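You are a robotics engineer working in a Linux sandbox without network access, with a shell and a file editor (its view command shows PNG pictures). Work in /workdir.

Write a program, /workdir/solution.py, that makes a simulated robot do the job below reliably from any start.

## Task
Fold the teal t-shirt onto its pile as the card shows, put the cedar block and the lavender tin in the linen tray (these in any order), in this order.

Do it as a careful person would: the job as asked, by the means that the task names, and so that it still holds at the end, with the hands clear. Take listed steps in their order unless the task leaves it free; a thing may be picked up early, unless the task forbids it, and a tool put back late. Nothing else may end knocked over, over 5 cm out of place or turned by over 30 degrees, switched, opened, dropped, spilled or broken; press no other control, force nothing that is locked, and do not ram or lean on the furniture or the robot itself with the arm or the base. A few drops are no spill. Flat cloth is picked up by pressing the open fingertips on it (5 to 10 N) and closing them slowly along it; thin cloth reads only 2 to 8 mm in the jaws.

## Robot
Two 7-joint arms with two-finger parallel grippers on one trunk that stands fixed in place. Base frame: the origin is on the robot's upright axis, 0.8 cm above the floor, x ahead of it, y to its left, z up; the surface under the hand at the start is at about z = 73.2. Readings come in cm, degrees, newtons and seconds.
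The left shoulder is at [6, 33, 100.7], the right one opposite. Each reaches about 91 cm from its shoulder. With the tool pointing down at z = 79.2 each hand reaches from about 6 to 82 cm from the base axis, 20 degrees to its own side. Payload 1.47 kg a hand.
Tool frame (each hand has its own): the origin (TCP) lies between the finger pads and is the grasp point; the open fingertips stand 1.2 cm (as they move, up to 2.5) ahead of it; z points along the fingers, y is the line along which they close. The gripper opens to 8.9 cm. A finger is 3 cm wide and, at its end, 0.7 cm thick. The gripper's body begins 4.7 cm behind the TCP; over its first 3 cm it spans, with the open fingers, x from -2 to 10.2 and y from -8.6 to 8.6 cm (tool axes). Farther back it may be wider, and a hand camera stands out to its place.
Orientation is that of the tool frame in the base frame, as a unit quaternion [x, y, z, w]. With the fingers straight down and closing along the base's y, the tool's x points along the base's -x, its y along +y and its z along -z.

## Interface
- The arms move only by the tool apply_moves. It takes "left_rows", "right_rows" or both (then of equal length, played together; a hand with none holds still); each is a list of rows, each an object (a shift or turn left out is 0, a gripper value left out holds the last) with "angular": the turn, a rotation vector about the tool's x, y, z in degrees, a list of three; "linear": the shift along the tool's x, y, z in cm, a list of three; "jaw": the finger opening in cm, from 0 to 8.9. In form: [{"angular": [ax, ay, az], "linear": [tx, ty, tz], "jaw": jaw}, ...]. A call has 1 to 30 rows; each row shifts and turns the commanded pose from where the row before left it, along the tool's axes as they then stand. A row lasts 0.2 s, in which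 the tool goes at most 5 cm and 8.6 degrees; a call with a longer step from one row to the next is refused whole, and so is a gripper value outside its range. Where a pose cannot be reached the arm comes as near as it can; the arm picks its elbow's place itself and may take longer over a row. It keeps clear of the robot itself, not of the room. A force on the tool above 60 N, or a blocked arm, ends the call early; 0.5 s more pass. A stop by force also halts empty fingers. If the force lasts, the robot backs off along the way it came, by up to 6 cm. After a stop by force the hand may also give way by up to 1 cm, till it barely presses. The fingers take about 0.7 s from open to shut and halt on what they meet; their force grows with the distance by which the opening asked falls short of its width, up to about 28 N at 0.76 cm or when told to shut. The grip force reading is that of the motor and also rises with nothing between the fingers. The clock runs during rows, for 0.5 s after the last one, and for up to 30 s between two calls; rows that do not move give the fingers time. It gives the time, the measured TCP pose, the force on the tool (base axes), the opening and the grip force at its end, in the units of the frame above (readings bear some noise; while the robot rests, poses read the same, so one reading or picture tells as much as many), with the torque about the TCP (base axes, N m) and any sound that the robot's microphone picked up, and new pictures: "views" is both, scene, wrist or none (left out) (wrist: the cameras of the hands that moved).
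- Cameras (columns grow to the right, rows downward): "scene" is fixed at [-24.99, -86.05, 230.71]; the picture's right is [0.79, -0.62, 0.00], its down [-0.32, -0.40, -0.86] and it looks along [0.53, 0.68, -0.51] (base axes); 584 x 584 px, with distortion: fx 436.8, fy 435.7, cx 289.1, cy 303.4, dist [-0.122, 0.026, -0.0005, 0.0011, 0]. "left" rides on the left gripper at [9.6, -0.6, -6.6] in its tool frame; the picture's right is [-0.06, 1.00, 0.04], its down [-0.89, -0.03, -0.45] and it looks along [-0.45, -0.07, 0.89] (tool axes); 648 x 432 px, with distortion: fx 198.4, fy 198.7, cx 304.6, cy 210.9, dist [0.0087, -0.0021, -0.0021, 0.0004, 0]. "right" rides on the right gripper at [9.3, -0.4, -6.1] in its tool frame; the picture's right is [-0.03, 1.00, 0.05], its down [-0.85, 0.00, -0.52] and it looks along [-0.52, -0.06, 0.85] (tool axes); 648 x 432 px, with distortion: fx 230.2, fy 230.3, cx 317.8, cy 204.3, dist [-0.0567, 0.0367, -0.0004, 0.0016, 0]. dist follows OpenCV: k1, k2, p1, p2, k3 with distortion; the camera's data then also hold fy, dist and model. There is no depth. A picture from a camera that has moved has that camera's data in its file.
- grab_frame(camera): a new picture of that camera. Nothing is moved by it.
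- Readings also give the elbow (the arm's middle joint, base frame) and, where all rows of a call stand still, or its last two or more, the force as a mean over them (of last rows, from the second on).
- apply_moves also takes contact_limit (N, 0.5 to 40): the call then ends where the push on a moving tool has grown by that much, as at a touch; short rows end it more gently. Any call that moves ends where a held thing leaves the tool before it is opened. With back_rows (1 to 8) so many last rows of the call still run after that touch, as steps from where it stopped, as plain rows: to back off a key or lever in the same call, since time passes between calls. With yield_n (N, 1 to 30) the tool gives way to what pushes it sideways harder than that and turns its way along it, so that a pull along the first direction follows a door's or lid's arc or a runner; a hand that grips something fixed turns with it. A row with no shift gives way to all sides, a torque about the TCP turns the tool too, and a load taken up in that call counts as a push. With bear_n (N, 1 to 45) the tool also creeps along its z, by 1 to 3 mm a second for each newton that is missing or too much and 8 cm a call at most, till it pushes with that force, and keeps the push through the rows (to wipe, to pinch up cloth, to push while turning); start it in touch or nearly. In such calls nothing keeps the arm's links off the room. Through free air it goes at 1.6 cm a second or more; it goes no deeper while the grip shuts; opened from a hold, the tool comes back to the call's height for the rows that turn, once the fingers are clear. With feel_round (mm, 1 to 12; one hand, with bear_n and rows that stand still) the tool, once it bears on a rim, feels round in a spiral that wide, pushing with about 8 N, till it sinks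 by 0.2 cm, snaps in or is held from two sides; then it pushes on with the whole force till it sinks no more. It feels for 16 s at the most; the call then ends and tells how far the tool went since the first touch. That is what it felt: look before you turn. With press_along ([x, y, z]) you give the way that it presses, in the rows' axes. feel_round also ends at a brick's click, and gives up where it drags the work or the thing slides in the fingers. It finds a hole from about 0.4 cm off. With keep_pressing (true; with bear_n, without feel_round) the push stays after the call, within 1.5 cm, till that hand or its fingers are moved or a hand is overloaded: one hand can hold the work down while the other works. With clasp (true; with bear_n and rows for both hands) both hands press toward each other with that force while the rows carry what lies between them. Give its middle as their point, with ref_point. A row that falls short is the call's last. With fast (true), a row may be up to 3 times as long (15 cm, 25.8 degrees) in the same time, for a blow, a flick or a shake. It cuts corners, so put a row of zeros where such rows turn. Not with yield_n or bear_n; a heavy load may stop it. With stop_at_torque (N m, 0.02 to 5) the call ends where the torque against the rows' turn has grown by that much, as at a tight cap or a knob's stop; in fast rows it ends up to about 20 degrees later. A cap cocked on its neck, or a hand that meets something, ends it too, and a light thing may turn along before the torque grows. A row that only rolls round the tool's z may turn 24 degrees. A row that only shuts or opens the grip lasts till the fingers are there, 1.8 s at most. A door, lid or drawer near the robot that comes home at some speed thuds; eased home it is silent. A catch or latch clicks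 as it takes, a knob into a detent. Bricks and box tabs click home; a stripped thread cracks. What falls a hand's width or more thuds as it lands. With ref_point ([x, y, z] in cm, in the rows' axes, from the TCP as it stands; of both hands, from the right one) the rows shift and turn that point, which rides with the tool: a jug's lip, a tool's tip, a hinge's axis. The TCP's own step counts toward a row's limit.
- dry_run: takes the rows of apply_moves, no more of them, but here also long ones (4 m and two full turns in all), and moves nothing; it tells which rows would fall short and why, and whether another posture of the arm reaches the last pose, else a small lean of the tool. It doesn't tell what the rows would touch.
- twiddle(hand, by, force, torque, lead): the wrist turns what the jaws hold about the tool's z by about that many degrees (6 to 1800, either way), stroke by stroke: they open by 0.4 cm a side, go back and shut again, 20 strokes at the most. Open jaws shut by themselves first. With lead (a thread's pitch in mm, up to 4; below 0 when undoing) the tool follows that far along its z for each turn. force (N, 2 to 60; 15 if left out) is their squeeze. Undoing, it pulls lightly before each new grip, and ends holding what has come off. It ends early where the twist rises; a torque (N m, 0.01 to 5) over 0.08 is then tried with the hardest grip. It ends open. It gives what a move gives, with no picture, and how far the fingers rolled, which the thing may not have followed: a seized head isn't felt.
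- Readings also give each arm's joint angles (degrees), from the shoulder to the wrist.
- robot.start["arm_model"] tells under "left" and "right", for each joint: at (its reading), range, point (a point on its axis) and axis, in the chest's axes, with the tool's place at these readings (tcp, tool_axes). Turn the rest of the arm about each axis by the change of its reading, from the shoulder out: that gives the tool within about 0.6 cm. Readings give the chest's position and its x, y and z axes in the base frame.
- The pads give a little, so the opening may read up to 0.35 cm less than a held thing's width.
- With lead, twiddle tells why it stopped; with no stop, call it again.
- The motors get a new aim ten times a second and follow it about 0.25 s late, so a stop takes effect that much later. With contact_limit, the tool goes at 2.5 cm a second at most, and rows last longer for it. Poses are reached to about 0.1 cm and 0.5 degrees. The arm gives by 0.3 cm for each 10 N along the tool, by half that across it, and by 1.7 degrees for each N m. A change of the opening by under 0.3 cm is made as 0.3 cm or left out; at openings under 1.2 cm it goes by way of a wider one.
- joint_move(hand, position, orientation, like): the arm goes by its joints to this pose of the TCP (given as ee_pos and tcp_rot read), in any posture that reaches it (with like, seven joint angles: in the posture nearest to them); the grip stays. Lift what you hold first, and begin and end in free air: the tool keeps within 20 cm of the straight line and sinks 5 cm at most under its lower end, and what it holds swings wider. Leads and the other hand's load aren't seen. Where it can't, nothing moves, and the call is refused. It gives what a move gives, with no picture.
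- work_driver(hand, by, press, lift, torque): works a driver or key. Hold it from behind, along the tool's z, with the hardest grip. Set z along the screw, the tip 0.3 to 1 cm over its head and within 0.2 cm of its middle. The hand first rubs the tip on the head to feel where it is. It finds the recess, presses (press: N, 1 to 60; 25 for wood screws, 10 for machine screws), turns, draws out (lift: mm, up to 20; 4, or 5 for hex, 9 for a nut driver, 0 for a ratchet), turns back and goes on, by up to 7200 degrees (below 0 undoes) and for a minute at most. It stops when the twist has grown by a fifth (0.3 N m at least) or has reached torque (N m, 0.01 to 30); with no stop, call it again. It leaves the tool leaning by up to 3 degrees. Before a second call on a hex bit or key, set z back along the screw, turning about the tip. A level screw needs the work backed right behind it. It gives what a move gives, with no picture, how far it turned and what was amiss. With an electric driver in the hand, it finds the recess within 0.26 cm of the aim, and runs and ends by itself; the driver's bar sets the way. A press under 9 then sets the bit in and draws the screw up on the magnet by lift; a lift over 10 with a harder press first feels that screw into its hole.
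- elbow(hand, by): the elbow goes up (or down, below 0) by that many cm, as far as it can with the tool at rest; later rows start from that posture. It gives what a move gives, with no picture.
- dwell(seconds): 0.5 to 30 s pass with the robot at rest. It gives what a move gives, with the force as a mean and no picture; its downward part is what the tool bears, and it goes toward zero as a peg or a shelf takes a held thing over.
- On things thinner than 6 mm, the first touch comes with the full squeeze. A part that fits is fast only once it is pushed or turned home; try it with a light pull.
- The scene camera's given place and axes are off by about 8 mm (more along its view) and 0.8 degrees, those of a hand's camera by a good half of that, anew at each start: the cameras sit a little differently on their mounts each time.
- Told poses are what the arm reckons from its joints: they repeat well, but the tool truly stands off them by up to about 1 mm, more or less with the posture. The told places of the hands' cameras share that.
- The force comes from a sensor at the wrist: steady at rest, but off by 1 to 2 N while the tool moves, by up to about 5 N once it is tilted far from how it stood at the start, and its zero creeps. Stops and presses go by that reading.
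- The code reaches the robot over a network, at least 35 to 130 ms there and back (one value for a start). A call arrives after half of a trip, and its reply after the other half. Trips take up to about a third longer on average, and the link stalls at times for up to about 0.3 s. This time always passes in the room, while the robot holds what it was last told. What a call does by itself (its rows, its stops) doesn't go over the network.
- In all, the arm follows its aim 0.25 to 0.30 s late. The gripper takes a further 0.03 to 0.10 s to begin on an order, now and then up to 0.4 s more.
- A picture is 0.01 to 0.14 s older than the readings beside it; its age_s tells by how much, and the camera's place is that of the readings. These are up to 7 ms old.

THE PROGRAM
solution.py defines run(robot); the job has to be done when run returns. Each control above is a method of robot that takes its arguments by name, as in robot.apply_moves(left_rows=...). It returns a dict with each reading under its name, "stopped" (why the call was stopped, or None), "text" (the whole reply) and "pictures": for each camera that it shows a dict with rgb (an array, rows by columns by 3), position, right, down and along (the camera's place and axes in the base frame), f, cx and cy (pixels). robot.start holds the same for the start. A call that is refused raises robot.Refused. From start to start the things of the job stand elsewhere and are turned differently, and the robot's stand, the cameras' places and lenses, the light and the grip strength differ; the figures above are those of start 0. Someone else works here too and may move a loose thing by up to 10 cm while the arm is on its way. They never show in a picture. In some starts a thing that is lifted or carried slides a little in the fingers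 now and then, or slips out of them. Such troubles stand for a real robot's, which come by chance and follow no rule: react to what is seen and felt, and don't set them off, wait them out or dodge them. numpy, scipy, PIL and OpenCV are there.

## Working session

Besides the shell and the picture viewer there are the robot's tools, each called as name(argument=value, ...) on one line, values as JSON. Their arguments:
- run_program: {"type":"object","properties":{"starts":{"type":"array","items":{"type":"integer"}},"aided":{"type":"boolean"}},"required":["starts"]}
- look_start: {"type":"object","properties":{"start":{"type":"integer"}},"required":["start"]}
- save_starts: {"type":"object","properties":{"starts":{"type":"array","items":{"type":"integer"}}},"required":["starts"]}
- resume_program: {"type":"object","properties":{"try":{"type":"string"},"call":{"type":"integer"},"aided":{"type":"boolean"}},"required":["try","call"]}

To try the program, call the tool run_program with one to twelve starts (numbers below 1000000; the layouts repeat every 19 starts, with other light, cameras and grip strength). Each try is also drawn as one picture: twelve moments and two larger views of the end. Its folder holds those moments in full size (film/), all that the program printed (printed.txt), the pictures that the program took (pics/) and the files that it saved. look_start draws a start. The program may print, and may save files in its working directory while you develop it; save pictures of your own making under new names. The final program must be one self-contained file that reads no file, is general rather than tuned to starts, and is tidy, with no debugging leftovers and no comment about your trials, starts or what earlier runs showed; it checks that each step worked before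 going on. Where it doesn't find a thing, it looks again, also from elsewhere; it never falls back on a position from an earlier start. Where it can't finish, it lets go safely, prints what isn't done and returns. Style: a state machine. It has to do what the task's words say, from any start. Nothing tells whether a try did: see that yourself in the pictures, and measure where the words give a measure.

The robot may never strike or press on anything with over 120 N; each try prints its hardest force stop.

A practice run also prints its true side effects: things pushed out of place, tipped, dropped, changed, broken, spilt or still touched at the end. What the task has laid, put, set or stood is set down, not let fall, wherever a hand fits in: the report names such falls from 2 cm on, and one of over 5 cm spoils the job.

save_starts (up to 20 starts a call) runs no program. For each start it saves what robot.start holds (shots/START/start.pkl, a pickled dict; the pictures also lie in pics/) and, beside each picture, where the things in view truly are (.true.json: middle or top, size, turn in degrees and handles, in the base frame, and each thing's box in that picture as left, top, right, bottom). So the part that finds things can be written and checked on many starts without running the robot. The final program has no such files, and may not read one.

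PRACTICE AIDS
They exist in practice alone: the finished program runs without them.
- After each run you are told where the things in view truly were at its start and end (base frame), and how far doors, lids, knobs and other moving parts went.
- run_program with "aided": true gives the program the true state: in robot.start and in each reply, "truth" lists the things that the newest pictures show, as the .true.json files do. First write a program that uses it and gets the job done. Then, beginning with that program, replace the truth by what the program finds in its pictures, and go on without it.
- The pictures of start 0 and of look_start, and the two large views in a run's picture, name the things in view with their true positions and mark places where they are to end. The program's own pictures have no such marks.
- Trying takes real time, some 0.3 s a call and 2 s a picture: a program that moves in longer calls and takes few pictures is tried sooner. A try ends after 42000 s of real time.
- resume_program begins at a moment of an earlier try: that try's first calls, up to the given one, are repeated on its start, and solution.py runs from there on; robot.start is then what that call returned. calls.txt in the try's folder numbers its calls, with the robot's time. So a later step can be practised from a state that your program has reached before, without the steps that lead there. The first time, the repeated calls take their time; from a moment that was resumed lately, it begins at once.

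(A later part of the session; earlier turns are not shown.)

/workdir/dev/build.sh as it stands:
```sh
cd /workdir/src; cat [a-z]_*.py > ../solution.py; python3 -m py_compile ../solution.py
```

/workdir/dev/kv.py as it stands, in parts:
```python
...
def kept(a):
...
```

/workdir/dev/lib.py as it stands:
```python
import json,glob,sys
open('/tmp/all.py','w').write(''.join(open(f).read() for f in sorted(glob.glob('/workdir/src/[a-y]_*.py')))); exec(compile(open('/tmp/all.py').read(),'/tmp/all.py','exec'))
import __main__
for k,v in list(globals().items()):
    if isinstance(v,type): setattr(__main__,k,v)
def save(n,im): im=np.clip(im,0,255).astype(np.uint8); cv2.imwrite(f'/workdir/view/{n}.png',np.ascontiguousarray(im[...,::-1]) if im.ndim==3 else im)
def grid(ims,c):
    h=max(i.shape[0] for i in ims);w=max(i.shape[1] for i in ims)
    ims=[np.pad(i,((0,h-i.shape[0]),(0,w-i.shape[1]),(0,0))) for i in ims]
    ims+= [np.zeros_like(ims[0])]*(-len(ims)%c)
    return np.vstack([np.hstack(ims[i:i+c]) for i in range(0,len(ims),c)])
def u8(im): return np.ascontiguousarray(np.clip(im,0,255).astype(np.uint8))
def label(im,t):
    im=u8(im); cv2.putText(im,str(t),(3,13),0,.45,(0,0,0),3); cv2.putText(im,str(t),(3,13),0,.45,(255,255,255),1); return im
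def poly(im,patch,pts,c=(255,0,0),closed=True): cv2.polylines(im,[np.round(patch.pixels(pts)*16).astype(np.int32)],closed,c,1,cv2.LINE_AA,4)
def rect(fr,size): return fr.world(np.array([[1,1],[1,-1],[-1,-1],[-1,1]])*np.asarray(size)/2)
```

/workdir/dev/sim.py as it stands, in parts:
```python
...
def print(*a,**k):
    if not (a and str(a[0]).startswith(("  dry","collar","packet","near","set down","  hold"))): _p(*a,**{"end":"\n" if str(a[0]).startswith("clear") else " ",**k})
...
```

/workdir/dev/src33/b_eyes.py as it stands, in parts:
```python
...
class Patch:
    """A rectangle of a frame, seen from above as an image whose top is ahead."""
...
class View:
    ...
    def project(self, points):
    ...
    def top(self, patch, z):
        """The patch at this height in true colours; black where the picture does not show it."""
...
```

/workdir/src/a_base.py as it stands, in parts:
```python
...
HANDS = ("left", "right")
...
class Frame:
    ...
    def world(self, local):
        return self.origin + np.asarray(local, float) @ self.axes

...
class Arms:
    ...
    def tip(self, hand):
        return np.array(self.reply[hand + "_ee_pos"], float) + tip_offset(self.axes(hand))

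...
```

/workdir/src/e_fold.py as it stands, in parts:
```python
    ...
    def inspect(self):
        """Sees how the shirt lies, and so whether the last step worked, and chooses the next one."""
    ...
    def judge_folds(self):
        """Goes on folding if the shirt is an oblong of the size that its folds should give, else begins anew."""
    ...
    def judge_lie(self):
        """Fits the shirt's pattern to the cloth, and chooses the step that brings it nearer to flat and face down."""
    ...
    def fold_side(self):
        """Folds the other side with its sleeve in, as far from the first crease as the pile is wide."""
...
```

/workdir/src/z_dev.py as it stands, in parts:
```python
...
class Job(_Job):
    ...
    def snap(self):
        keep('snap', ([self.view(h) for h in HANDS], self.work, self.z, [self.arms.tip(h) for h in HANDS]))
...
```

```bash
cd /workdir/dev; cat t3.py; cat kv.py | head -60; python3 t3.py 34 385 402; nproc
```

```text
"""t3.py RUN starts: spread, strip, turned strip, packet, stack for each stacking"""
from kv import *
import re
ims=[]
def con(im):
    m=is_teal(im); g=im.mean(2); lo,hi=np.percentile(g[m],[1,97]); return np.where(m[...,None],((g-lo)/(hi-lo)*200+30)[...,None]*[.6,1,1],im*.7)
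for s in sys.argv[2:]:
    d=f'/workdir/runs/{int(sys.argv[1]):03d}_start{s}'; ks=[]; first=False
    for l in open(d+'/printed.txt'):
        m=re.match(r'  keep (\d+) (cloth|final)',l)
        if l.startswith('STATE stack'): first=True
        if m and m[2]=='cloth': ks.append(int(m[1]))
        if m and m[2]=='final' and first:
            first=False
            for k,kind in [(k,'cloth') for k in ks[-4:]]+[(int(m[1]),'final')]:
                views,work,z,_=pickle.load(open(f'{d}/k{k:03d}_{kind}.pkl','rb')); cl=Cloth(views,Patch(work,(-5,48),(-70,70),5),z+.3); c=work.local(cl.middle)
                R=20 if cl.area>330 else 12.5; pa=Patch(work,(c[0]-R,c[0]+R),(c[1]-R,c[1]+R),160/R); ims.append(label(con(views[-1].top(pa,z+.4)),f'{s}/{k}'))
save('a',grid(ims,5))
"""kv.py cols scale run_start/idx[,idx]|slice|name ... : top views of kept looks"""
from lib import *
def kept(a):
    d,sel=a.split('/'); r,s=d.split('_'); fs=[]
    for d in sorted(glob.glob(f'/workdir/runs/{int(r):03d}_start{s}'),key=lambda d:(len(d),d)):
        f=sorted(glob.glob(d+'/k*.pkl'))
        if sel[0].isalpha():
            n,*sl=sel.split('@'); f=[x for x in f if any(k in os.path.basename(x) for k in n.split('+'))]
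            if sl: f=eval('f['+sl[0]+']')
        else: f=eval('f['+sel+']') if ':' in sel else [x for x in f if int(os.path.basename(x)[1:4]) in eval('['+sel+']')]
        fs+=f
    return [(x.split('start')[1].replace('/k0','/')[:-4],pickle.load(open(x,'rb'))) for x in fs]
def mosaic(views,pa,z):
    tops=np.array([v.top(pa,z) for v in views]); cost=np.array([np.linalg.norm(pa.places-v.position[:2],axis=-1)+100*~(is_teal(t)|is_wood(t))+300*(t.sum(2)==0) for v,t in zip(views,tops)])
    return u8(np.take_along_axis(tops,cost.argmin(0)[None,...,None],0)[0])
if __name__=='__main__':
    c=int(sys.argv[1]); sc=float(sys.argv[2]); ims=[]; R=float(os.environ.get('R',0))
    for a in sys.argv[3:]:
        for n,k in kept(a):
            if len(k)!=4: continue
            views,work,z,_=k; pa=Patch(work,(-4,47),(-32,32),sc)
            if R: pa=Patch.around(Cloth(views,Patch(work,(-5,48),(-55,60),3),z).middle,R,sc)
            ims.append(label(mosaic(views,pa,z+.3),n))
    save('a',grid(ims,c))
2
```

View /workdir/view/a.png

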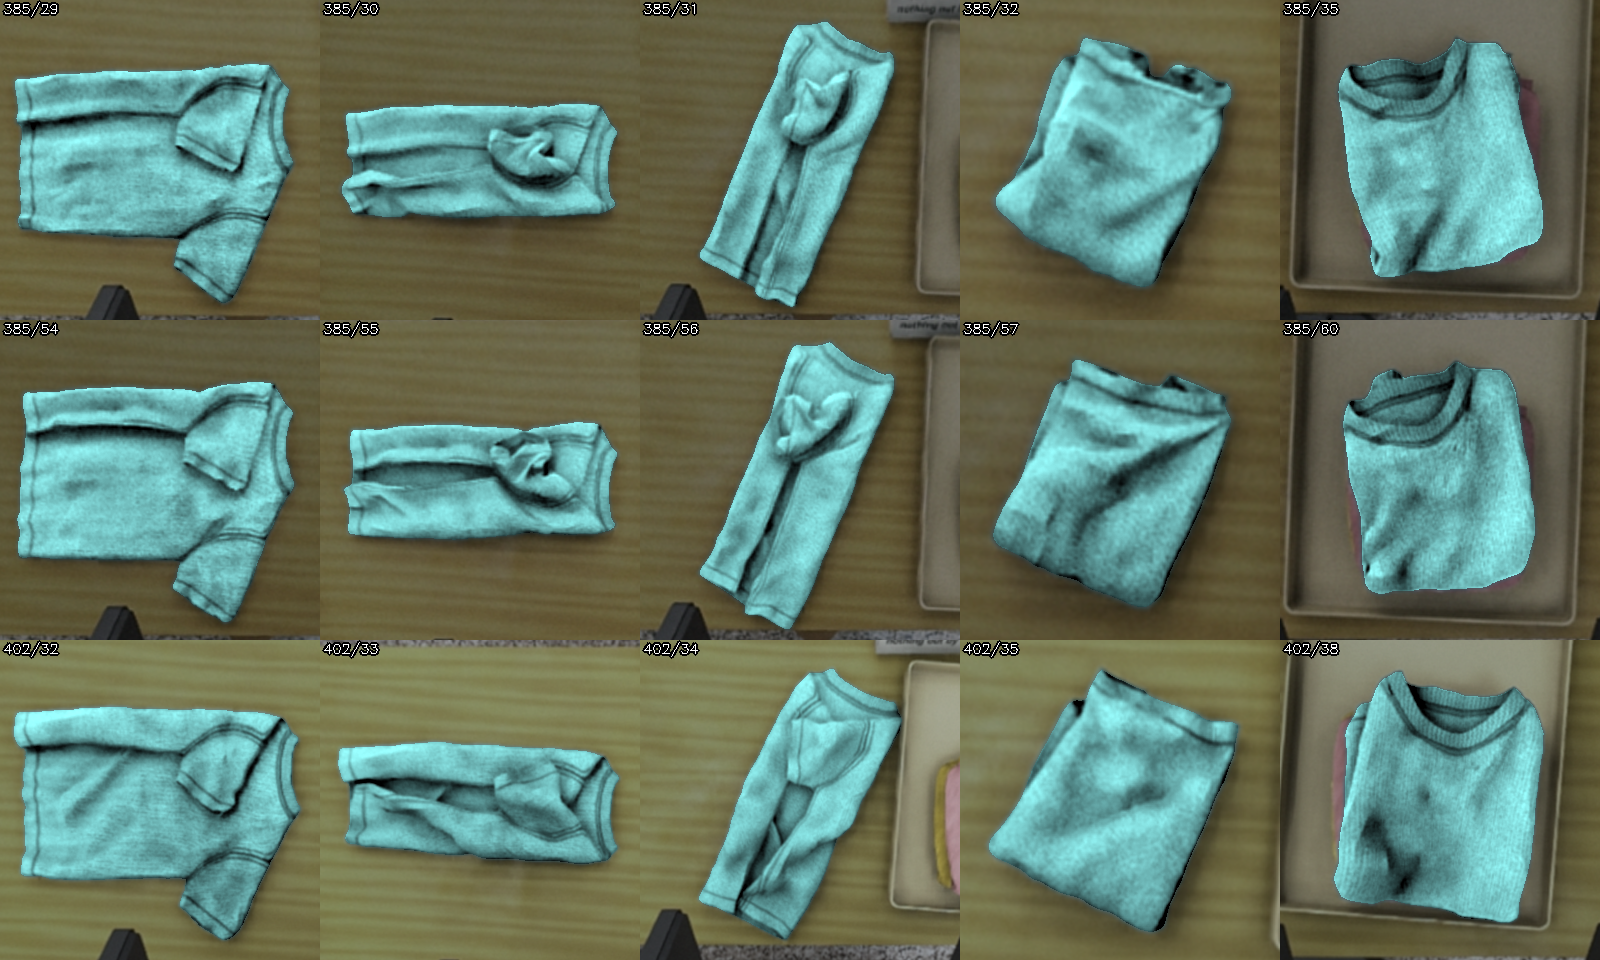

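```bash
cd /workdir; sed -n 136,156p runs/034_start385/calls.txt; grep -n -A14 "STATE fold_side" runs/034_start385/printed.txt | head -64 | cut -c1-220; grep -n -A9 "STATE fold_side" runs/034_start402/printed.txt | head -12 | cut -c1-220
```

```text
136 307.6 s apply_moves
137 314.4 s apply_moves
138 316.4 s apply_moves
139 318.6 s apply_moves
140 319.8 s apply_moves
141 322.4 s apply_moves
142 322.6 s grab_frame
143 322.7 s grab_frame
144 322.9 s dry_run
145 326.4 s apply_moves
146 328.7 s apply_moves
147 331.9 s apply_moves
148 333.9 s apply_moves
149 335.2 s apply_moves
150 337.9 s apply_moves
151 338.0 s grab_frame
152 338.1 s grab_frame
153 338.2 s dry_run
154 342.3 s apply_moves
155 348.0 s apply_moves
156 349.9 s apply_moves
200:STATE fold_side t 322.4
201-  pinch n13 dt4.0 t326 r2623 | l [60.7 24.4 74.9] F0 3.47 q[ 15  31  -7 108   6  40 -55] | r [56.1  0.8 75. ] F0 3.53 q[ 24  39  11  94 -10  47 -39] 
202-  squeeze n8 dt2.3 t329 r2647 | l [62.1 25.  74.4] F6 0.32 q[ 14  34  -7 104   6  42 -56] | r [57.5  0.7 74.3] F6 0.23 q[ 24  42  11  90 -10  47 -40] 
203-  carry n12 dt3.2 t332 r2681 | l [67.3 25.8 75.8] F1 0.32 q[ 12  41  -6  89   5  49 -57] | r [77.9  2.7 75.7] F5 0.23 q[ -3  76  43  57  19  32 -88] 
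204-  let_go n7 dt2.0 t334 r2698 | l [70.9 26.8 81.8] F1 2.95 q[ 10  43  -6  75   5  61 -57] | r [81.6  2.7 81.7] F5 3.04 q[ -1  77  44  47  18  36 -89] 
205-STATE inspect t 333.9
206-  lift_hands n2 dt1.3 t335 r2699 | l [70.9 30.8 89.3] F1 2.95 q[  6  38  -7  70   4  71 -60] | r [81.6 -1.3 89.2] F5 3.04 q[ -7  67  45  54  19  40 -86] 
207-  look n10 dt2.7 t338 r2701 | l [ 57.   24.1 103.4] F1 8.87 q[ 13 -16   0 132 -23  28  35] | r [ 59.8  -3.9 103.5] F3 8.87 q[ 49   2 -18 112 -27  33  45] 
208-  keep 18 cloth
209-  TRUE top 3.2
210-STATE judge_folds t 337.9
211-oblong [33.  14.6] 0.9 [24.5  0.5] 86
212-STATE turn_strip t 337.9
213-  turn_strip n16 dt4.4 t342 r2709 | l [72.7 24.  74.8] F1 7.99 q[   7   57   -9   63   30   66 -112] | r [77.2 -1.4 74.9] F1 4.97 q[ 35  71 -17  44  -5  51  76] 
214-  turn_strip n25 dt5.7 t348 r2775 | l [59.2  4.3 73.8] F2 8.05 q[ 45  35 -16 111  43  19 -49] | r [84.3 -1.9 74.2] F2 5.0 q[ 20  76   4  42 -10  25  12] 
--
361:STATE fold_side t 591.4
362-  pinch n13 dt4.8 t596 r4816 | l [60.6 24.9 74.9] F1 3.47 q[  2  31   5 108  -4  40 -53] | r [53.5  2.2 74.9] F0 3.53 q[ 12  41  28  96 -25  48 -23] 
363-  squeeze n8 dt2.2 t598 r4835 | l [62.3 25.6 74.4] F6 0.32 q[  2  33   5 105  -4  41 -54] | r [55.1  2.  74.3] F6 0.2 q[ 12  43  28  93 -25  48 -24] 
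364-  carry n12 dt3.2 t602 r4874 | l [66.7 26.  75.8] F1 0.32 q[  2  39   5  91  -4  48 -55] | r [76.7  3.  75.5] F5 0.2 q[-10  80  56  63  -3  29 -76] 
365-  let_go n7 dt2.3 t604 r4891 | l [70.4 26.9 81.7] F0 3.04 q[  1  42   5  77  -4  61 -56] | r [80.4  2.9 81.6] F5 3.04 q[ -2  81  55  43  -3  42 -73] 
366-STATE inspect t 603.9
367-  lift_hands n2 dt1.2 t605 r4892 | l [70.3 30.9 89.3] F0 3.04 q[ -1  37   5  72  -3  70 -60] | r [80.4 -1.1 89.2] F5 3.04 q[-10  71  56  51  -1  45 -70] 
368-  unwind n0 dt608.0 t608 r4895 | l [70.4 30.8 89.2] F0 3.04 q[ -1  37   5  71  -3  70 -60] | r [ 46.8 -35.3  97.1] F2 3.04 q[ 21 -35 -24 151 -22  33  12] 
369-  look n11 dt3.7 t612 r4897 | l [ 57.1  24.  103.5] F0 8.87 q[ -1 -16  12 133 -16  27  30] | r [ 59.8  -3.8 103.2] F3 8.87 q[ 28   3   3 111 -29  34  46] 
370-  keep 30 cloth
371-  TRUE top 4.3
372-STATE judge_folds t 611.7
373-oblong [33.8 14.1] 0.94 [23.5  0.5] 90
374-STATE turn_strip t 611.7
375-  turn_strip n17 dt4.7 t616 r4906 | l [72.5 24.3 74.9] F1 7.99 q[   1   57    0   62   21   66 -111] | r [75.4 -1.9 75. ] F1 5.0 q[ 30  70  -4  41 -17  59  82] 
--
578:STATE fold_side t 939.2
579-  pinch n13 dt4.0 t943 r7003 | l [61.  25.2 74.9] F0 3.53 q[ 20  32 -13 107  11  41 -62] | r [54.7  2.  74.9] F1 3.47 q[ 22  39  15  95 -13  47 -32] 
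580-  squeeze n8 dt2.3 t946 r7020 | l [62.5 25.8 74.4] F7 0.32 q[ 19  35 -13 104  11  42 -64] | r [56.1  1.7 74.3] F4 0.2 q[ 22  42  15  92 -13  47 -33] 
581-  carry n12 dt3.2 t949 r7048 | l [68.5 26.2 75.7] F0 0.32 q[ 15  44 -12  85  10  52 -63] | r [77.5  2.4 75.8] F5 0.2 q[ -6  77  46  59  13  33 -87] 
582-  let_go n7 dt2.0 t951 r7063 | l [72.  27.  81.6] F1 3.01 q[ 13  46 -12  70   9  64 -63] | r [81.2  2.4 81.7] F6 3.01 q[ -1  78  47  44  12  41 -85] 
583-STATE inspect t 950.7
584-  lift_hands n2 dt1.2 t952 r7065 | l [72.1 31.  89.3] F0 3.01 q[  9  42 -12  64   8  74 -65] | r [81.2 -1.6 89.3] F6 3.01 q[ -8  69  47  51  13  44 -82] 
585-  look n11 dt3.1 t955 r7067 | l [ 57.   24.1 103.4] F1 8.87 q[ 22 -16  -9 132 -28  29  38] | r [ 59.8  -3.8 103.4] F3 8.87 q[ 42   2 -10 112 -28  34  46] 
586-  keep 47 cloth
587-  TRUE top 4.5
588-STATE judge_folds t 955.0
589-oblong [33.2 14.2] 0.9 [24.4  0.8] 90
590-STATE turn_strip t 955.0
591-  turn_strip n17 dt4.6 t960 r7074 | l [73.8 24.5 74.9] F0 7.99 q[   9   62  -16   55   36   72 -117] | r [76.1 -1.3 74.9] F1 5.0 q[ 34  69 -12  46 -11  52  82] 
592-  turn_strip n25 dt5.7 t965 r7119 | l [59.3  4.3 73.7] F3 8.05 q[ 50  37 -22 110  50  21 -54] | r [84.5 -2.  74.2] F2 5.0 q[ 18  76   8  43 -17  24  15] 
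--
690:STATE fold_side t 1117.4
691-  pinch n13 dt4.2 t1122 r7864 | l [59.5 25.5 74.9] F1 3.53 q[  2  29   6 111  -4  39 -53] | r [53.4  2.8 75. ] F1 3.44 q[ 12  42  29  95 -24  48 -23] 
692-  squeeze n8 dt2.2 t1124 r7876 | l [61.1 26.1 74.4] F7 0.23 q[  1  32   5 107  -4  40 -54] | r [55.1  2.5 74.3] F5 0.2 q[ 13  44  28  92 -25  49 -24] 
693-  carry n12 dt3.2 t1127 r7896 | l [68.4 26.5 75.7] F1 0.23 q[  1  43   5  86  -4  51 -55] | r [76.7  2.9 75.7] F6 0.2 q[-11  80  56  63  -3  28 -76] 
694-  let_go n7 dt2.3 t1129 r7908 | l [72.1 27.3 81.8] F1 3.01 q[  1  46   5  70  -4  64 -57] | r [80.5  2.9 81.7] F5 3.04 q[ -3  81  55  43  -3  42 -73] 
695-STATE inspect t 1129.3
696-  lift_hands n2 dt1.2 t1130 r7909 | l [72.1 31.3 89.2] F1 3.01 q[ -2  42   5  64  -4  73 -61] | r [80.4 -1.1 89.2] F6 3.04 q[-10  71  56  51  -2  45 -71] 
697-  unwind n0 dt1133.4 t1133 r7911 | l [72.1 31.3 89.2] F1 3.01 q[ -2  42   5  64  -4  73 -61] | r [ 46.7 -35.3  97.2] F2 3.04 q[ 21 -35 -24 151 -22  33  13] 
698-  look n11 dt3.1 t1136 r7913 | l [ 57.   24.  103.3] F1 8.87 q[  0 -16  12 133 -16  27  29] | r [ 59.7  -3.8 103.3] F3 8.87 q[ 28   2   3 112 -30  34  47] 
699-  keep 55 cloth
700-  TRUE top 3.5
701-STATE judge_folds t 1136.5
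702-oblong [33.3 14.5] 0.93 [23.9  0.4] 90
703-STATE turn_strip t 1136.5
704-  turn_strip n17 dt4.7 t1141 r7919 | l [73.2 24.1 75. ] F0 7.99 q[   1   58    0   59   20   67 -110] | r [75.6 -1.8 74.9] F1 4.97 q[ 30  69  -3  44 -20  56  83] 
119:STATE fold_side t 189.6
120-  pinch n13 dt4.5 t194 r1571 | l [61.4 27.6 74.3] F0 3.53 q[  2  32   3 107  -2  40 -58] | r [55.   4.6 74.2] F0 3.46 q[ 23  44  17  89 -16  49 -27] 
121-  squeeze n8 dt2.2 t196 r1597 | l [62.8 28.2 73.7] F6 0.43 q[  2  35   2 104  -2  40 -59] | r [56.5  4.3 73.6] F6 0.49 q[ 22  46  17  86 -16  49 -28] 
122-  carry n10 dt2.8 t199 r1631 | l [69.6 28.3 75. ] F0 0.4 q[  1  45   3  82  -2  52 -60] | r [75.7  3.5 74.9] F2 0.23 q[ -3  73  43  64   4  28 -74] 
123-  let_go n7 dt2.0 t201 r1652 | l [73.2 28.9 81. ] F0 3.0 q[  1  49   3  66  -2  65 -61] | r [79.4  3.4 80.9] F2 2.97 q[  1  74  41  45   3  42 -69] 
124-STATE inspect t 201.1
125-  lift_hands n2 dt1.9 t203 r1654 | l [73.3 32.9 88.4] F1 3.0 q[ -1  46   3  58  -2  75 -64] | r [79.4 -0.6 88.5] F2 2.97 q[ -4  65  43  52   5  46 -68] 
126-  look n11 dt3.7 t207 r1657 | l [ 56.5  26.8 102.7] F0 8.84 q[ -1 -18   9 136  -9  24  18] | r [ 58.   -1.  102.7] F2 8.84 q[ 40   3  -3 110 -33  37  55] 
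127-  keep 13 cloth
128-  TRUE top 3.7
--
430:STATE fold_side t 657.7
```

```bash
cd /workdir; cat > dev/res.py <<'EOF'
j.inspect(); print('NEXT', j.judge_lie().__name__)
mv = j.arms.move
def move(*legs, mv=mv, j=j, **o):
    if len(legs) == 8:
        mv(*legs[:4]); j.snap(); mv(*legs[4:6]); j.snap(); mv(*legs[6:]); j.snap()
    elif len(legs) == 3:
        for l in legs: mv(l); j.snap()
    else:
        r = mv(*legs, **o)
        if o: j.snap()
        return r
j.arms.move = move
j.fold_side()
j.arms.move = mv
j.inspect(); j.judge_folds()
EOF
sh dev/build.sh; ls dev/*.py | tr '\n' ' '
```

```text
dev/base.py dev/cam.py dev/d_job12.py dev/d_job15.py dev/d_job16.py dev/dv.py dev/e1.py dev/e10.py dev/e11.py dev/e2.py dev/e24.py dev/e24b.py dev/e25.py dev/e26.py dev/e27.py dev/e28.py dev/e29.py dev/e3.py dev/e30.py dev/e31.py dev/e32.py dev/e33.py dev/e4.py dev/e5.py dev/e6.py dev/e7.py dev/e8.py dev/e9.py dev/ed.py dev/fc.py dev/fd.py dev/final_v1.py dev/fm.py dev/fv.py dev/fw.py dev/fx.py dev/hf.py dev/hv.py dev/k2.py dev/k3.py dev/k4.py dev/kin.py dev/kv.py dev/lib.py dev/lv.py dev/mo.py dev/mock.py dev/mp.py dev/ms.py dev/nv.py dev/off.py dev/pk.py dev/pl.py dev/pv.py dev/res.py dev/rp.py dev/rs.py dev/rv.py dev/s1.py dev/s2.py dev/sheet.py dev/sim.py dev/sp.py dev/st.py dev/sv.py dev/t1.py dev/t2.py dev/t3.py dev/t4.py dev/tv.py dev/uv.py dev/wu.py dev/xp.py dev/xq.py dev/xq2.py dev/xq3.py dev/xr.py dev/xv.py dev/z10.py dev/z12.py dev/z14.py dev/z15.py dev/z16.py dev/z_dev_plain.py 
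```

resume_program(try="034_start385", call=144, aided=true)

```text
start 385: the program ran to its end; ended at 346 s after 31 calls; force stops 0; side effects: none; picture: runs/037_start385/film.png
truly, at the start (base frame, cm): teal baby t-shirt middle [77.7, 35.9, 77.5], its own corners (two of the hem, then the upper outer ends) [[73.3, 31.7, 74.3], [76.5, 33.6, 74.3], [86.4, 31.7, 74.7], [73.4, 44.6, 74.2]], the middle of its top edge [85.5, 41.1, 74.8], 24% lying open; cedar block middle [55.1, 47.4, 75.1], turned -71.0 degrees; linen tray top [73.3, -26.0, 74.5], turned -87.0 degrees; lavender tin middle [56.2, 34.6, 75.3], turned 36.0 degrees; folded baby t-shirt middle [68.4, -26.8, 77.5], turned -86.0 degrees; folded baby t-shirt middle [68.9, -26.1, 75.5], turned -88.0 degrees; linen tray middle [73.3, -26.0, 75.2], turned -87.0 degrees
truly, at the end (base frame, cm): teal baby t-shirt middle [74.8, 11.1, 75.0], its own corners (two of the hem, then the upper outer ends) [[69.3, 27.8, 76.4], [73.5, 27.4, 75.3], [70.7, 1.0, 75.5], [78.8, 2.8, 75.2]], the middle of its top edge [77.7, -3.0, 74.3], 43% lying open; cedar block middle [55.1, 47.4, 75.1], turned -71.0 degrees; linen tray top [73.3, -26.0, 74.5], turned -87.0 degrees; lavender tin middle [56.3, 35.3, 75.3], turned 38.0 degrees; folded baby t-shirt middle [68.4, -26.8, 77.5], turned -86.0 degrees; folded baby t-shirt middle [68.9, -26.1, 75.5], turned -88.0 degrees; linen tray middle [73.3, -26.0, 75.2], turned -87.0 degrees
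truly, parts that move: brown carton back wall turns from 90 (shut) to 0 (open) degrees: 178 at the start, 178 to 178 on the way, 178 at the end; brown carton back top flap turns from 90 (shut) to 0 (open) degrees: 0 at the start, 0 to 0 on the way, 0 at the end; brown carton back bottom flap turns from 90 (shut) to 0 (open) degrees: 0 at the start, 0 to 0 on the way, 0 at the end; brown carton front bottom flap turns from 90 (shut) to 0 (open) degrees: 0 at the start, 0 to 0 on the way, 0 at the end; brown carton left bottom flap turns from 90 (shut) to 0 (open) degrees: 0 at the start, 0 to 0 on the way, 0 at the end
```

```bash
cd /workdir; cut -c1-200 runs/037_start385/printed.txt | head -60; cat dev/sv.py
```

```text
VAR {}
  look n2 dt2.2 t325 r1533 | l [ 57.   24.  103.5] F1 8.87 q[ 11 -16   0 132 -22  28  34] | r [ 59.8  -3.8 103.5] F2 8.87 q[ 32   2   0 111 -29  34  46] 
  keep 1 cloth
  TRUE top 2.9
misfit 0.22 yaw -86 crease [7.5 9. ]
NOTE D -0.5 -0.1
NEXT fold_side
  move n13 dt3.9 t329 r1539 | l [60.8 24.5 75. ] F1 3.47 q[ 15  31  -7 107   5  41 -55] | r [56.1  0.8 74.9] F1 3.53 q[ 24  39  11  94 -10  46 -38] 
  move n8 dt2.3 t331 r1555 | l [62.1 25.  74.4] F7 0.29 q[ 14  33  -7 105   5  41 -56] | r [57.5  0.7 74.3] F5 0.23 q[ 24  42  11  90 -10  47 -39] 
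  keep 2 snap
  move n6 dt2.1 t333 r1572 | l [64.6 25.6 77.5] F1 0.29 q[ 13  34  -7  97   5  48 -56] | r [67.6  1.7 84. ] F2 0.23 q[  6  43  24  81   7  40 -60] 
  keep 3 snap
  move n4 dt1.7 t335 r1586 | l [66.5 25.6 77.1] F1 0.29 q[ 12  38  -6  91   5  50 -57] | r [74.9  2.7 81.7] F5 0.23 q[ -2  60  37  69  17  33 -77] 
  keep 4 snap
  move n2 dt1.5 t337 r1600 | l [67.3 25.7 75.8] F1 0.29 q[ 12  41  -6  89   5  49 -57] | r [77.8  2.9 75.7] F5 0.23 q[ -3  76  43  58  19  32 -88] 
  keep 5 snap
  move n3 dt1.5 t338 r1611 | l [68.5 26.2 75.8] F1 3.01 q[ 11  43  -6  86   5  51 -57] | r [79.1  2.6 75.8] F5 3.01 q[ -1  79  42  50  18  36 -87] 
  keep 6 snap
  move n2 dt1.3 t339 r1619 | l [70.4 26.7 76.1] F0 3.01 q[ 10  46  -6  79   5  54 -58] | r [81.1  3.  76. ] F5 3.01 q[  0  83  45  43  18  35 -93] 
  keep 7 snap
  move n2 dt2.1 t342 r1626 | l [70.9 26.7 81.8] F1 3.01 q[ 10  43  -6  75   4  61 -57] | r [81.5  2.9 81.6] F5 3.01 q[ -1  77  44  46  18  37 -89] 
  keep 8 snap
  lift_hands n2 dt1.4 t343 r1628 | l [70.9 30.7 89.2] F0 3.01 q[  6  39  -6  70   4  71 -61] | r [81.5 -1.1 89.2] F5 3.01 q[ -8  67  45  54  19  40 -86] 
  look n10 dt2.7 t346 r1630 | l [ 57.2  24.  103.6] F0 8.87 q[ 13 -16   0 132 -23  29  34] | r [ 59.7  -3.8 103.3] F2 8.84 q[ 52   2 -20 112 -28  33  46] 
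  keep 9 cloth
  TRUE top 4.3
oblong [32.6 14.3] 0.89 [24.7  0.5] 86
                                                                                                                                                                                                        
"""sv.py cols scale run_start/hand@slice ...: central crops of wrist pictures"""
from lib import *
ims=[]
for a in sys.argv[3:]:
    d,sel=a.split('/'); r,s=d.split('_'); D=glob.glob(f'/workdir/runs/{int(r):03d}_start{s}')+glob.glob(f'/workdir/runs/{int(r):03d}_start{s}_*')
    fs=sorted(glob.glob(D[0]+'/pics/*t.png'))
    for n in sel.split(','):
        for f in (eval('fs['+n+']') if ':' in n else [f for f in fs if os.path.basename(f).lstrip('0').startswith(n[:-1]+'_'+n[-1])]):
            im=cv2.imread(f)[20:380,120:520,::-1]; sc=float(sys.argv[2]); ims.append(label(cv2.resize(im,None,fx=sc,fy=sc,interpolation=cv2.INTER_AREA),s+' '+os.path.basename(f)[:5]))
save('a',grid(ims,int(sys.argv[1])))
```

```bash
cd /workdir/dev; cat > sn.py <<'EOF'
"""sn.py RUN_START hand: snaps, both cameras round that hand's tip"""
from kv import *
ims=[];ims2=[]
for n,(views,work,z,tips) in kept(sys.argv[1]+'/snap'):
    h=HANDS.index(sys.argv[2]); tip=tips[h]
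    for v,R,L in (views[h],90,ims),(views[1-h],90,ims2):
        p=v.project(tip[None]-[2,0,0])[0]; p=np.clip(p,[R,R],[648-R,432-R]).astype(int)
        im=v.rgb[p[1]-R:p[1]+R,p[0]-R:p[0]+R]; im=np.clip(im*1.5,0,255).astype(np.uint8)
        L.append(label(cv2.resize(im,(260,260),interpolation=cv2.INTER_CUBIC),n))
save('a',grid(ims+ims2,len(ims)))
EOF
python3 sn.py 37_385 right
```

```text
(no output)
```

View /workdir/view/a.png

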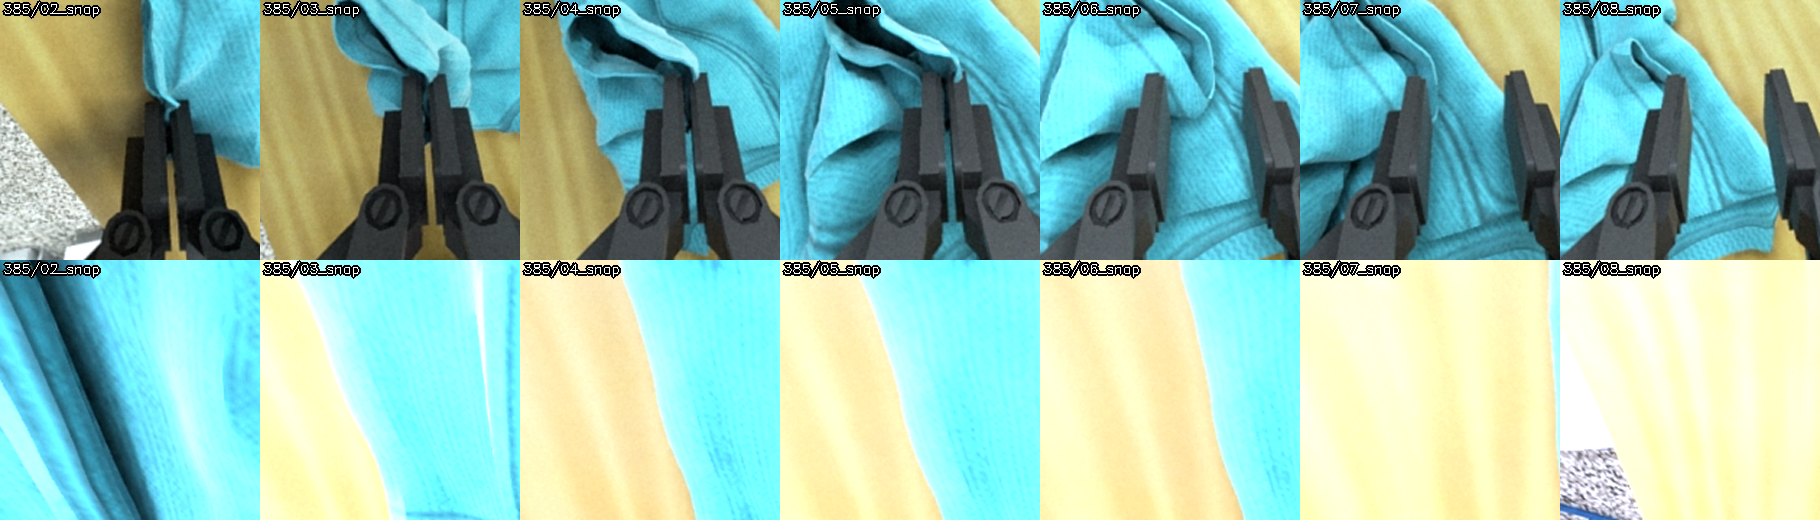

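```bash
cd /workdir/dev; cat > sn2.py <<'EOF'
"""sn2.py RUN_START: snaps from above, both cameras"""
from kv import *
ims=[[],[]]
for n,(views,work,z,tips) in kept(sys.argv[1]+'/snap+cloth'):
    pa=Patch(work,(4,36),(-19,8),7.5)
    for v,L in zip(views,ims):
        im=u8(v.top(pa,z+.5)*1.2)
        for a in (15,17.5,20): poly(im,pa,work.world([(a,-19),(a,8)]),(255,0,0))
        L.append(label(im,n))
save('a',grid(ims[1]+ims[0],len(ims[0])))
EOF
python3 sn2.py 37_385
```

```text
(no output)
```

View /workdir/view/a.png

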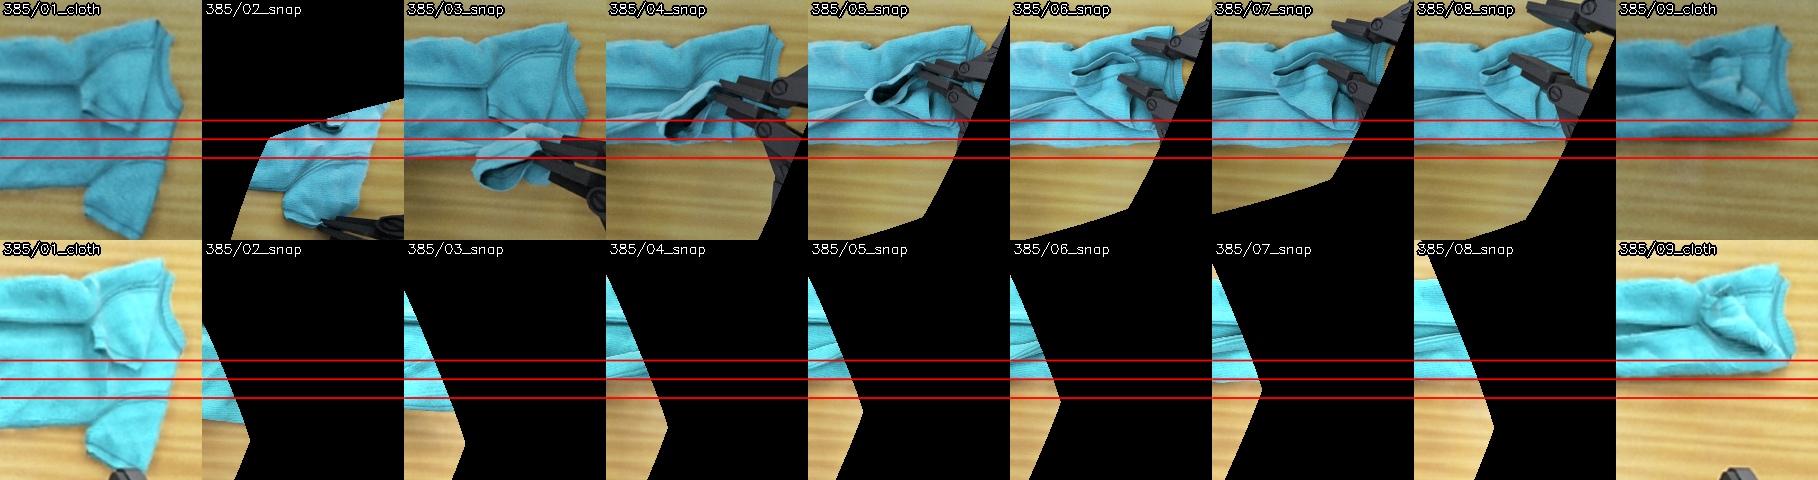

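```bash
cd /workdir/dev; cat fw.py; python3 fw.py 34; python3 rp.py 32 | grep -E "^[0-9]+:|STACK" | sed -E 's/^([0-9]+:).*/\1/' | cut -c1-130
```

```text
"""fw.py RUN: measures of the final packets against the true pile"""
from kv import *
r=sys.argv[1]; ims=[]
for d in sorted(glob.glob(f'/workdir/runs/{int(r):03d}_start*'),key=lambda d:int(d.split('start')[1])):
    s=d.split('start')[1]
    ks=kept(f'{r}_{s}/down+final')
    for i,(n,k) in enumerate(ks):
        if 'final' not in n: continue
        if os.environ.get('ALL')!='1' and any('final' in m for m,_ in ks[i+1:]): continue
        T=ks[i-1][1][3]; piles=[t for m,q in ks[:i] if q[3] for t in q[3] if 'folded' in t['name']]
        top=max(t['centre'][2] for t in piles); p=[t for t in piles if t['centre'][2]>top-.5][-1]
        teal=[t for t in T if 'teal' in t['name']][0]
        f=Frame(p['centre'],p['yaw']+90); zt=p['foot_top_z'][1]
        cl=Cloth(k[0],Patch.around(f.origin,30,8),zt+1.5); rim=f.local(cl.rim); ob=cl.oblong(f.yaw)
        L=[f.local(cl.edge(f.world([a,0]),f.left))[1] for a in (-7,-3,1,5)]; R=[f.local(cl.edge(f.world([a,0]),-f.left))[1] for a in (-7,-3,1,5)]
        N=[f.local(cl.edge(f.world([0,a]),-f.ahead))[0] for a in (5,0,-5)]
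        print(n,'L',np.array(L),'R',np.array(R),'W',np.array(L)-R,'near',np.array(N),'far',round(rim[:,0].max(),1),'neck',f.local(teal['neck']),'box',ob.size,'top',round(teal['top_z']-zt,1),'mid',round(teal['centre'][2]-zt,1))
        pa=Patch(f,(-12,12),(-12,12),14); im=u8(k[0][0].top(pa,zt+1.5)); poly(im,pa,f.world([(8.9,8.15),(8.9,-8.15),(-8.9,-8.15),(-8.9,8.15)]),(255,255,0))
        for q in teal['corners']+[teal['neck']]: cv2.circle(im,tuple(pa.pixels(np.array(q[:2])).astype(int).tolist()),3,(255,0,0),-1)
        ims.append(label(im,n))
        if len(ims)<2:
            im=u8(ks[1][1][0][0].top(pa,zt-.7)); poly(im,pa,f.world([(8.9,8.15),(8.9,-8.15),(-8.9,-8.15),(-8.9,8.15)]),(255,255,0)); ims.insert(0,im)
save('a',grid(ims,5))
380/36_final L [6.3 7.  7.8 8. ] R [-6.9 -7.3 -7.1 -6.8] W [13.3 14.2 14.9 14.8] near [-8.6 -8.1 -7.9] far 9.4 neck [8.1 0.2] box [17.3 14.9] top 3.8 mid 1.1
381/60_final L [7.5 7.8 8.  7.6] R [-7.3 -7.7 -7.7 -7.4] W [14.8 15.6 15.7 15.1] near [-9.3 -9.2 -8.9] far 8.0 neck [7.  0.3] box [17.2 15.7] top 3.0 mid 1.2
383/19_final L [6.7 6.6 6.8 6.9] R [-7.2 -7.4 -7.5 -7.5] W [13.9 14.1 14.3 14.4] near [-8.4 -8.8 -8.6] far 9.2 neck [ 8.3 -0.3] box [18.  14.4] top 3.3 mid 1.2
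385/60_final L [6.  6.4 7.4 8. ] R [-4.7 -7.4 -6.9 -6.1] W [10.7 13.8 14.3 14.1] near [-8.2 -7.8 -6.9] far 10.1 neck [8.1 3.1] box [17.8 14.1] top 4.0 mid 1.6
386/19_final L [7.2 7.7 7.6 7.5] R [-7.2 -7.4 -7.1 -6.8] W [14.3 15.1 14.8 14.2] near [-10.   -9.4  -8.8] far 7.9 neck [6.4 0.8] box [17.4 15.2] top 2.9 mid 1.2
387/26_final L [6.7 7.5 8.  7.8] R [-8.  -8.5 -8.6 -8.1] W [14.7 16.  16.6 15.9] near [-9.  -8.7 -7.9] far 9.2 neck [7.3 0.8] box [17.4 16.4] top 3.0 mid 1.2
388/19_final L [7.  7.5 7.5 7.4] R [-7.7 -7.7 -7.9 -7.8] W [14.7 15.2 15.4 15.2] near [-9.3 -9.4 -9. ] far 8.6 neck [ 7.5 -1. ] box [17.9 15.5] top 3.0 mid 1.2
390/53_final L [6.5 6.7 8.  8.2] R [-7.5 -7.5 -7.1 -6.9] W [14.  14.2 15.1 15. ] near [-9.1 -9.  -8.6] far 9.4 neck [7.7 1.3] box [18.  15.4] top 3.0 mid 1.1
399/39_final L [5.8 6.6 6.3 6.3] R [-6.8 -7.6 -7.7 -7.7] W [12.6 14.1 14.  14. ] near [-7.8 -7.9 -7.6] far 9.4 neck [ 8.1 -1.2] box [17.4 14.3] top 3.2 mid 1.2
402/38_final L [6.4 6.4 6.2 6.4] R [-8.1 -8.8 -8.9 -9.2] W [14.4 15.2 15.1 15.6] near [-8.1 -8.2 -9. ] far 10.0 neck [ 8.7 -1.9] box [18.5 15.6] top 4.7 mid 1.6
404/17_final L [6.6 6.6 7.1 6.2] R [-7.7 -8.4 -8.6 -8.5] W [14.3 14.9 15.6 14.7] near [-9.6 -9.1 -9.1] far 8.7 neck [ 7.4 -1.8] box [18.2 15.8] top 5.3 mid 1.6
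405/55_final L [6.7 6.8 7.  7.5] R [-7.2 -7.5 -7.5 -7.3] W [13.9 14.3 14.5 14.8] near [-8.5 -8.5 -8.9] far 9.4 neck [8.2 0.1] box [18.5 14.8] top 3.1 mid 1.3
380:
     STACK359 [17.8 15.1] [-7.6 -8.2][10.4 7.1] f0.87 yaw4 out0.9 dk0.00 oc-0.0 aside[-0.2 0.3]
     STACK481 [17.2 14.5] [-8.8 -7.6][8.6 6.9] f0.89 yaw-2 out0.6 dk0.13 oc-0.6 aside[-0.3 -1.1] 
     STACK503 [17.6 14.4] [-9.7 -7.6][7.9 6.9] f0.90 yaw-2 out0.5 dk0.13 oc-0.5 aside[-0.3 -1. ]
381:
     STACK290 [17.8 15.2] [-8.7 -8. ][9.7 7.7] f0.92 yaw4 out0.7 dk0.13 oc0.3 aside[-0.2 0.7] 
     STACK312 [17.6 15.1] [-9.1 -7.8][9. 8.] f0.93 yaw4 out0.6 dk0.12 oc-0.0 aside[0.1 0.7]
382:
     STACK161 [17.7 15. ] [-9.1 -7.9][8.6 7.1] f0.86 yaw-0 out0.5 dk0.11 oc-0.7 aside[-0.4 -1.2] 
     STACK184 [18. 15.2] [-9.6 -8.2][8.4 7.1] f0.86 yaw-0 out0.5 dk0.13 oc-0.3 aside[-0.5 -0.8]
383:
     STACK218 [17.3 14. ] [-8.4 -7.6][9.1 6.4] f0.86 yaw-3 out0.6 dk0.08 oc-1.2 aside[-0.5 -2.1]
     STACK494 [17.5 15.1] [-8.2 -7.2][9.1 8. ] f0.89 yaw2 out0.6 dk0.01 oc3.3 aside[0.5 4.1]
     STACK904 [17.8 14.4] [-7.7 -7.9][9.9 6.5] f0.86 yaw2 out0.7 dk0.02 oc-0.3 aside[-0.8 -0.9] 
     STACK925 [17.6 14.5] [-8. -7.8][9.6 6.7] f0.88 yaw0 out0.6 dk0.14 oc-0.4 aside[-0.6 -1. ]
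384:
     STACK150 [18.4 14.7] [-9.9 -7.9][8.1 7.3] f0.89 yaw-4 out0.8 dk0.15 oc-0.1 aside[-0.3 -0.9] 
     STACK173 [17.9 14.7] [-9.7 -7.9][8. 7.2] f0.91 yaw-2 out0.9 dk0.17 oc-0.4 aside[-0.3 -1. ]
385:
     STACK151 [18.2 15.1] [-8.5 -7.9][9.7 7.3] f0.90 yaw3 out0.4 dk0.01 oc3.3 aside[-0.4 3.4]
     STACK461 [17.3 14.5] [-8.3 -7.8][9.5 7.6] f0.90 yaw9 out0.4 dk0.12 oc0.7 aside[-0.1 1.7]
     STACK588 [17.6 14.3] [-8.7 -7.5][8.9 6.9] f0.90 yaw2 out0.5 dk0.11 oc1.5 aside[-0.4 1.4] 
     STACK609 [17.6 14.4] [-9.2 -7.6][8.4 6.8] f0.91 yaw0 out0.5 dk0.13 oc1.7 aside[-0.4 1.2]
     STACK1048 [17.7 15.1] [-7.8 -6.8][9.8 8.8] f0.82 yaw11 out0.6 dk0.03 oc2.3 aside[0.5 4.2]
386:
     STACK465 [17.7 14.8] [-8.9 -6.4][9.6 8.5] f0.88 yaw5 out0.7 dk0.13 oc-0.1 aside[0.8 1.4] 
     STACK487 [17.5 14.6] [-9.1 -6.4][9. 8.7] f0.89 yaw6 out0.8 dk0.13 oc-0.1 aside[1. 1.6]
387:
     STACK194 [18.9 15.5] [-9.2 -8.1][9.7 7.4] f0.86 yaw-1 out1.0 dk0.14 oc-1.8 aside[-0.3 -2.3]
     STACK297 [18.6 14.9] [-8.5 -8.4][10.1 6.9] f0.87 yaw-4 out0.9 dk0.12 oc-1.2 aside[-0.7 -2.5]
     STACK409 [18.5 16.3] [-9.4 -8.7][9.1 7.6] f0.87 yaw-2 out0.8 dk0.13 oc0.5 aside[-0.4 -0.2] 
     STACK431 [18.2 16.7] [-9.5 -8.9][8.7 7.8] f0.86 yaw-2 out0.8 dk0.14 oc0.6 aside[-0.4 -0.1]
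     STACK629 [18.3 15.4] [-8.9 -8.5][9.3 6.9] f0.85 yaw-2 out0.8 dk0.13 oc-1.9 aside[-0.6 -2.9]
     STACK758 [18.1 15.8] [-8.8 -8.5][9.3 7.3] f0.86 yaw-2 out0.7 dk0.14 oc-0.0 aside[-0.4 -0.8] 
     STACK779 [17.5 15.4] [-8.8 -8.5][8.8 7. ] f0.88 yaw-3 out0.6 dk0.15 oc-0.3 aside[-0.6 -1.2]
388:
     STACK136 [18.1 17.1] [-8.7 -8.9][9.9 9.7] f0.87 yaw10 out0.9 dk0.12 oc-1.6 aside[0.9 0.5]
     STACK249 [18.4 15.5] [-8.3 -8.3][10.4 7.5] f0.90 yaw4 out0.9 dk0.13 oc-0.1 aside[-0.1 0.3] 
     STACK271 [18. 15.4] [-8.4 -8.1][9.8 7.8] f0.91 yaw4 out0.6 dk0.13 oc-0.3 aside[0.1 0.3]
389:
     STACK267 [18.1 14.6] [-8.5 -7.7][9.6 7.2] f0.90 yaw-4 out0.6 dk0.12 oc-0.9 aside[-0.1 -1.5] 
     STACK289 [18.5 14.3] [-9.1 -7.7][9.5 6.9] f0.89 yaw-3 out1.1 dk0.12 oc-0.7 aside[-0.3 -1.5]
390:
     STACK192 [17.6 17.3] [-8.1 -9. ][9.7 8.3] f0.86 yaw2 out1.0 dk0.11 oc0.3 aside[-0.4 0.1]
     STACK392 [17.9 14.5] [-8.5 -7.5][9.4 7. ] f0.91 yaw-1 out0.8 dk0.14 oc-0.6 aside[-0.2 -1. ] 
     STACK413 [17.6 14.6] [-8.7 -7.6][8.9 7. ] f0.91 yaw0 out0.8 dk0.12 oc-0.5 aside[-0.3 -0.8]
391:
     STACK167 [18.6 15.6] [-9. -7.5][9.6 8.3] f0.86 yaw1 out0.9 dk0.12 oc0.1 aside[0.4 0.6] 
     STACK190 [18.4 16.1] [-9. -7.7][9.3 8.3] f0.86 yaw-1 out1.0 dk0.15 oc-1.3 aside[0.4 -1.1]
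```

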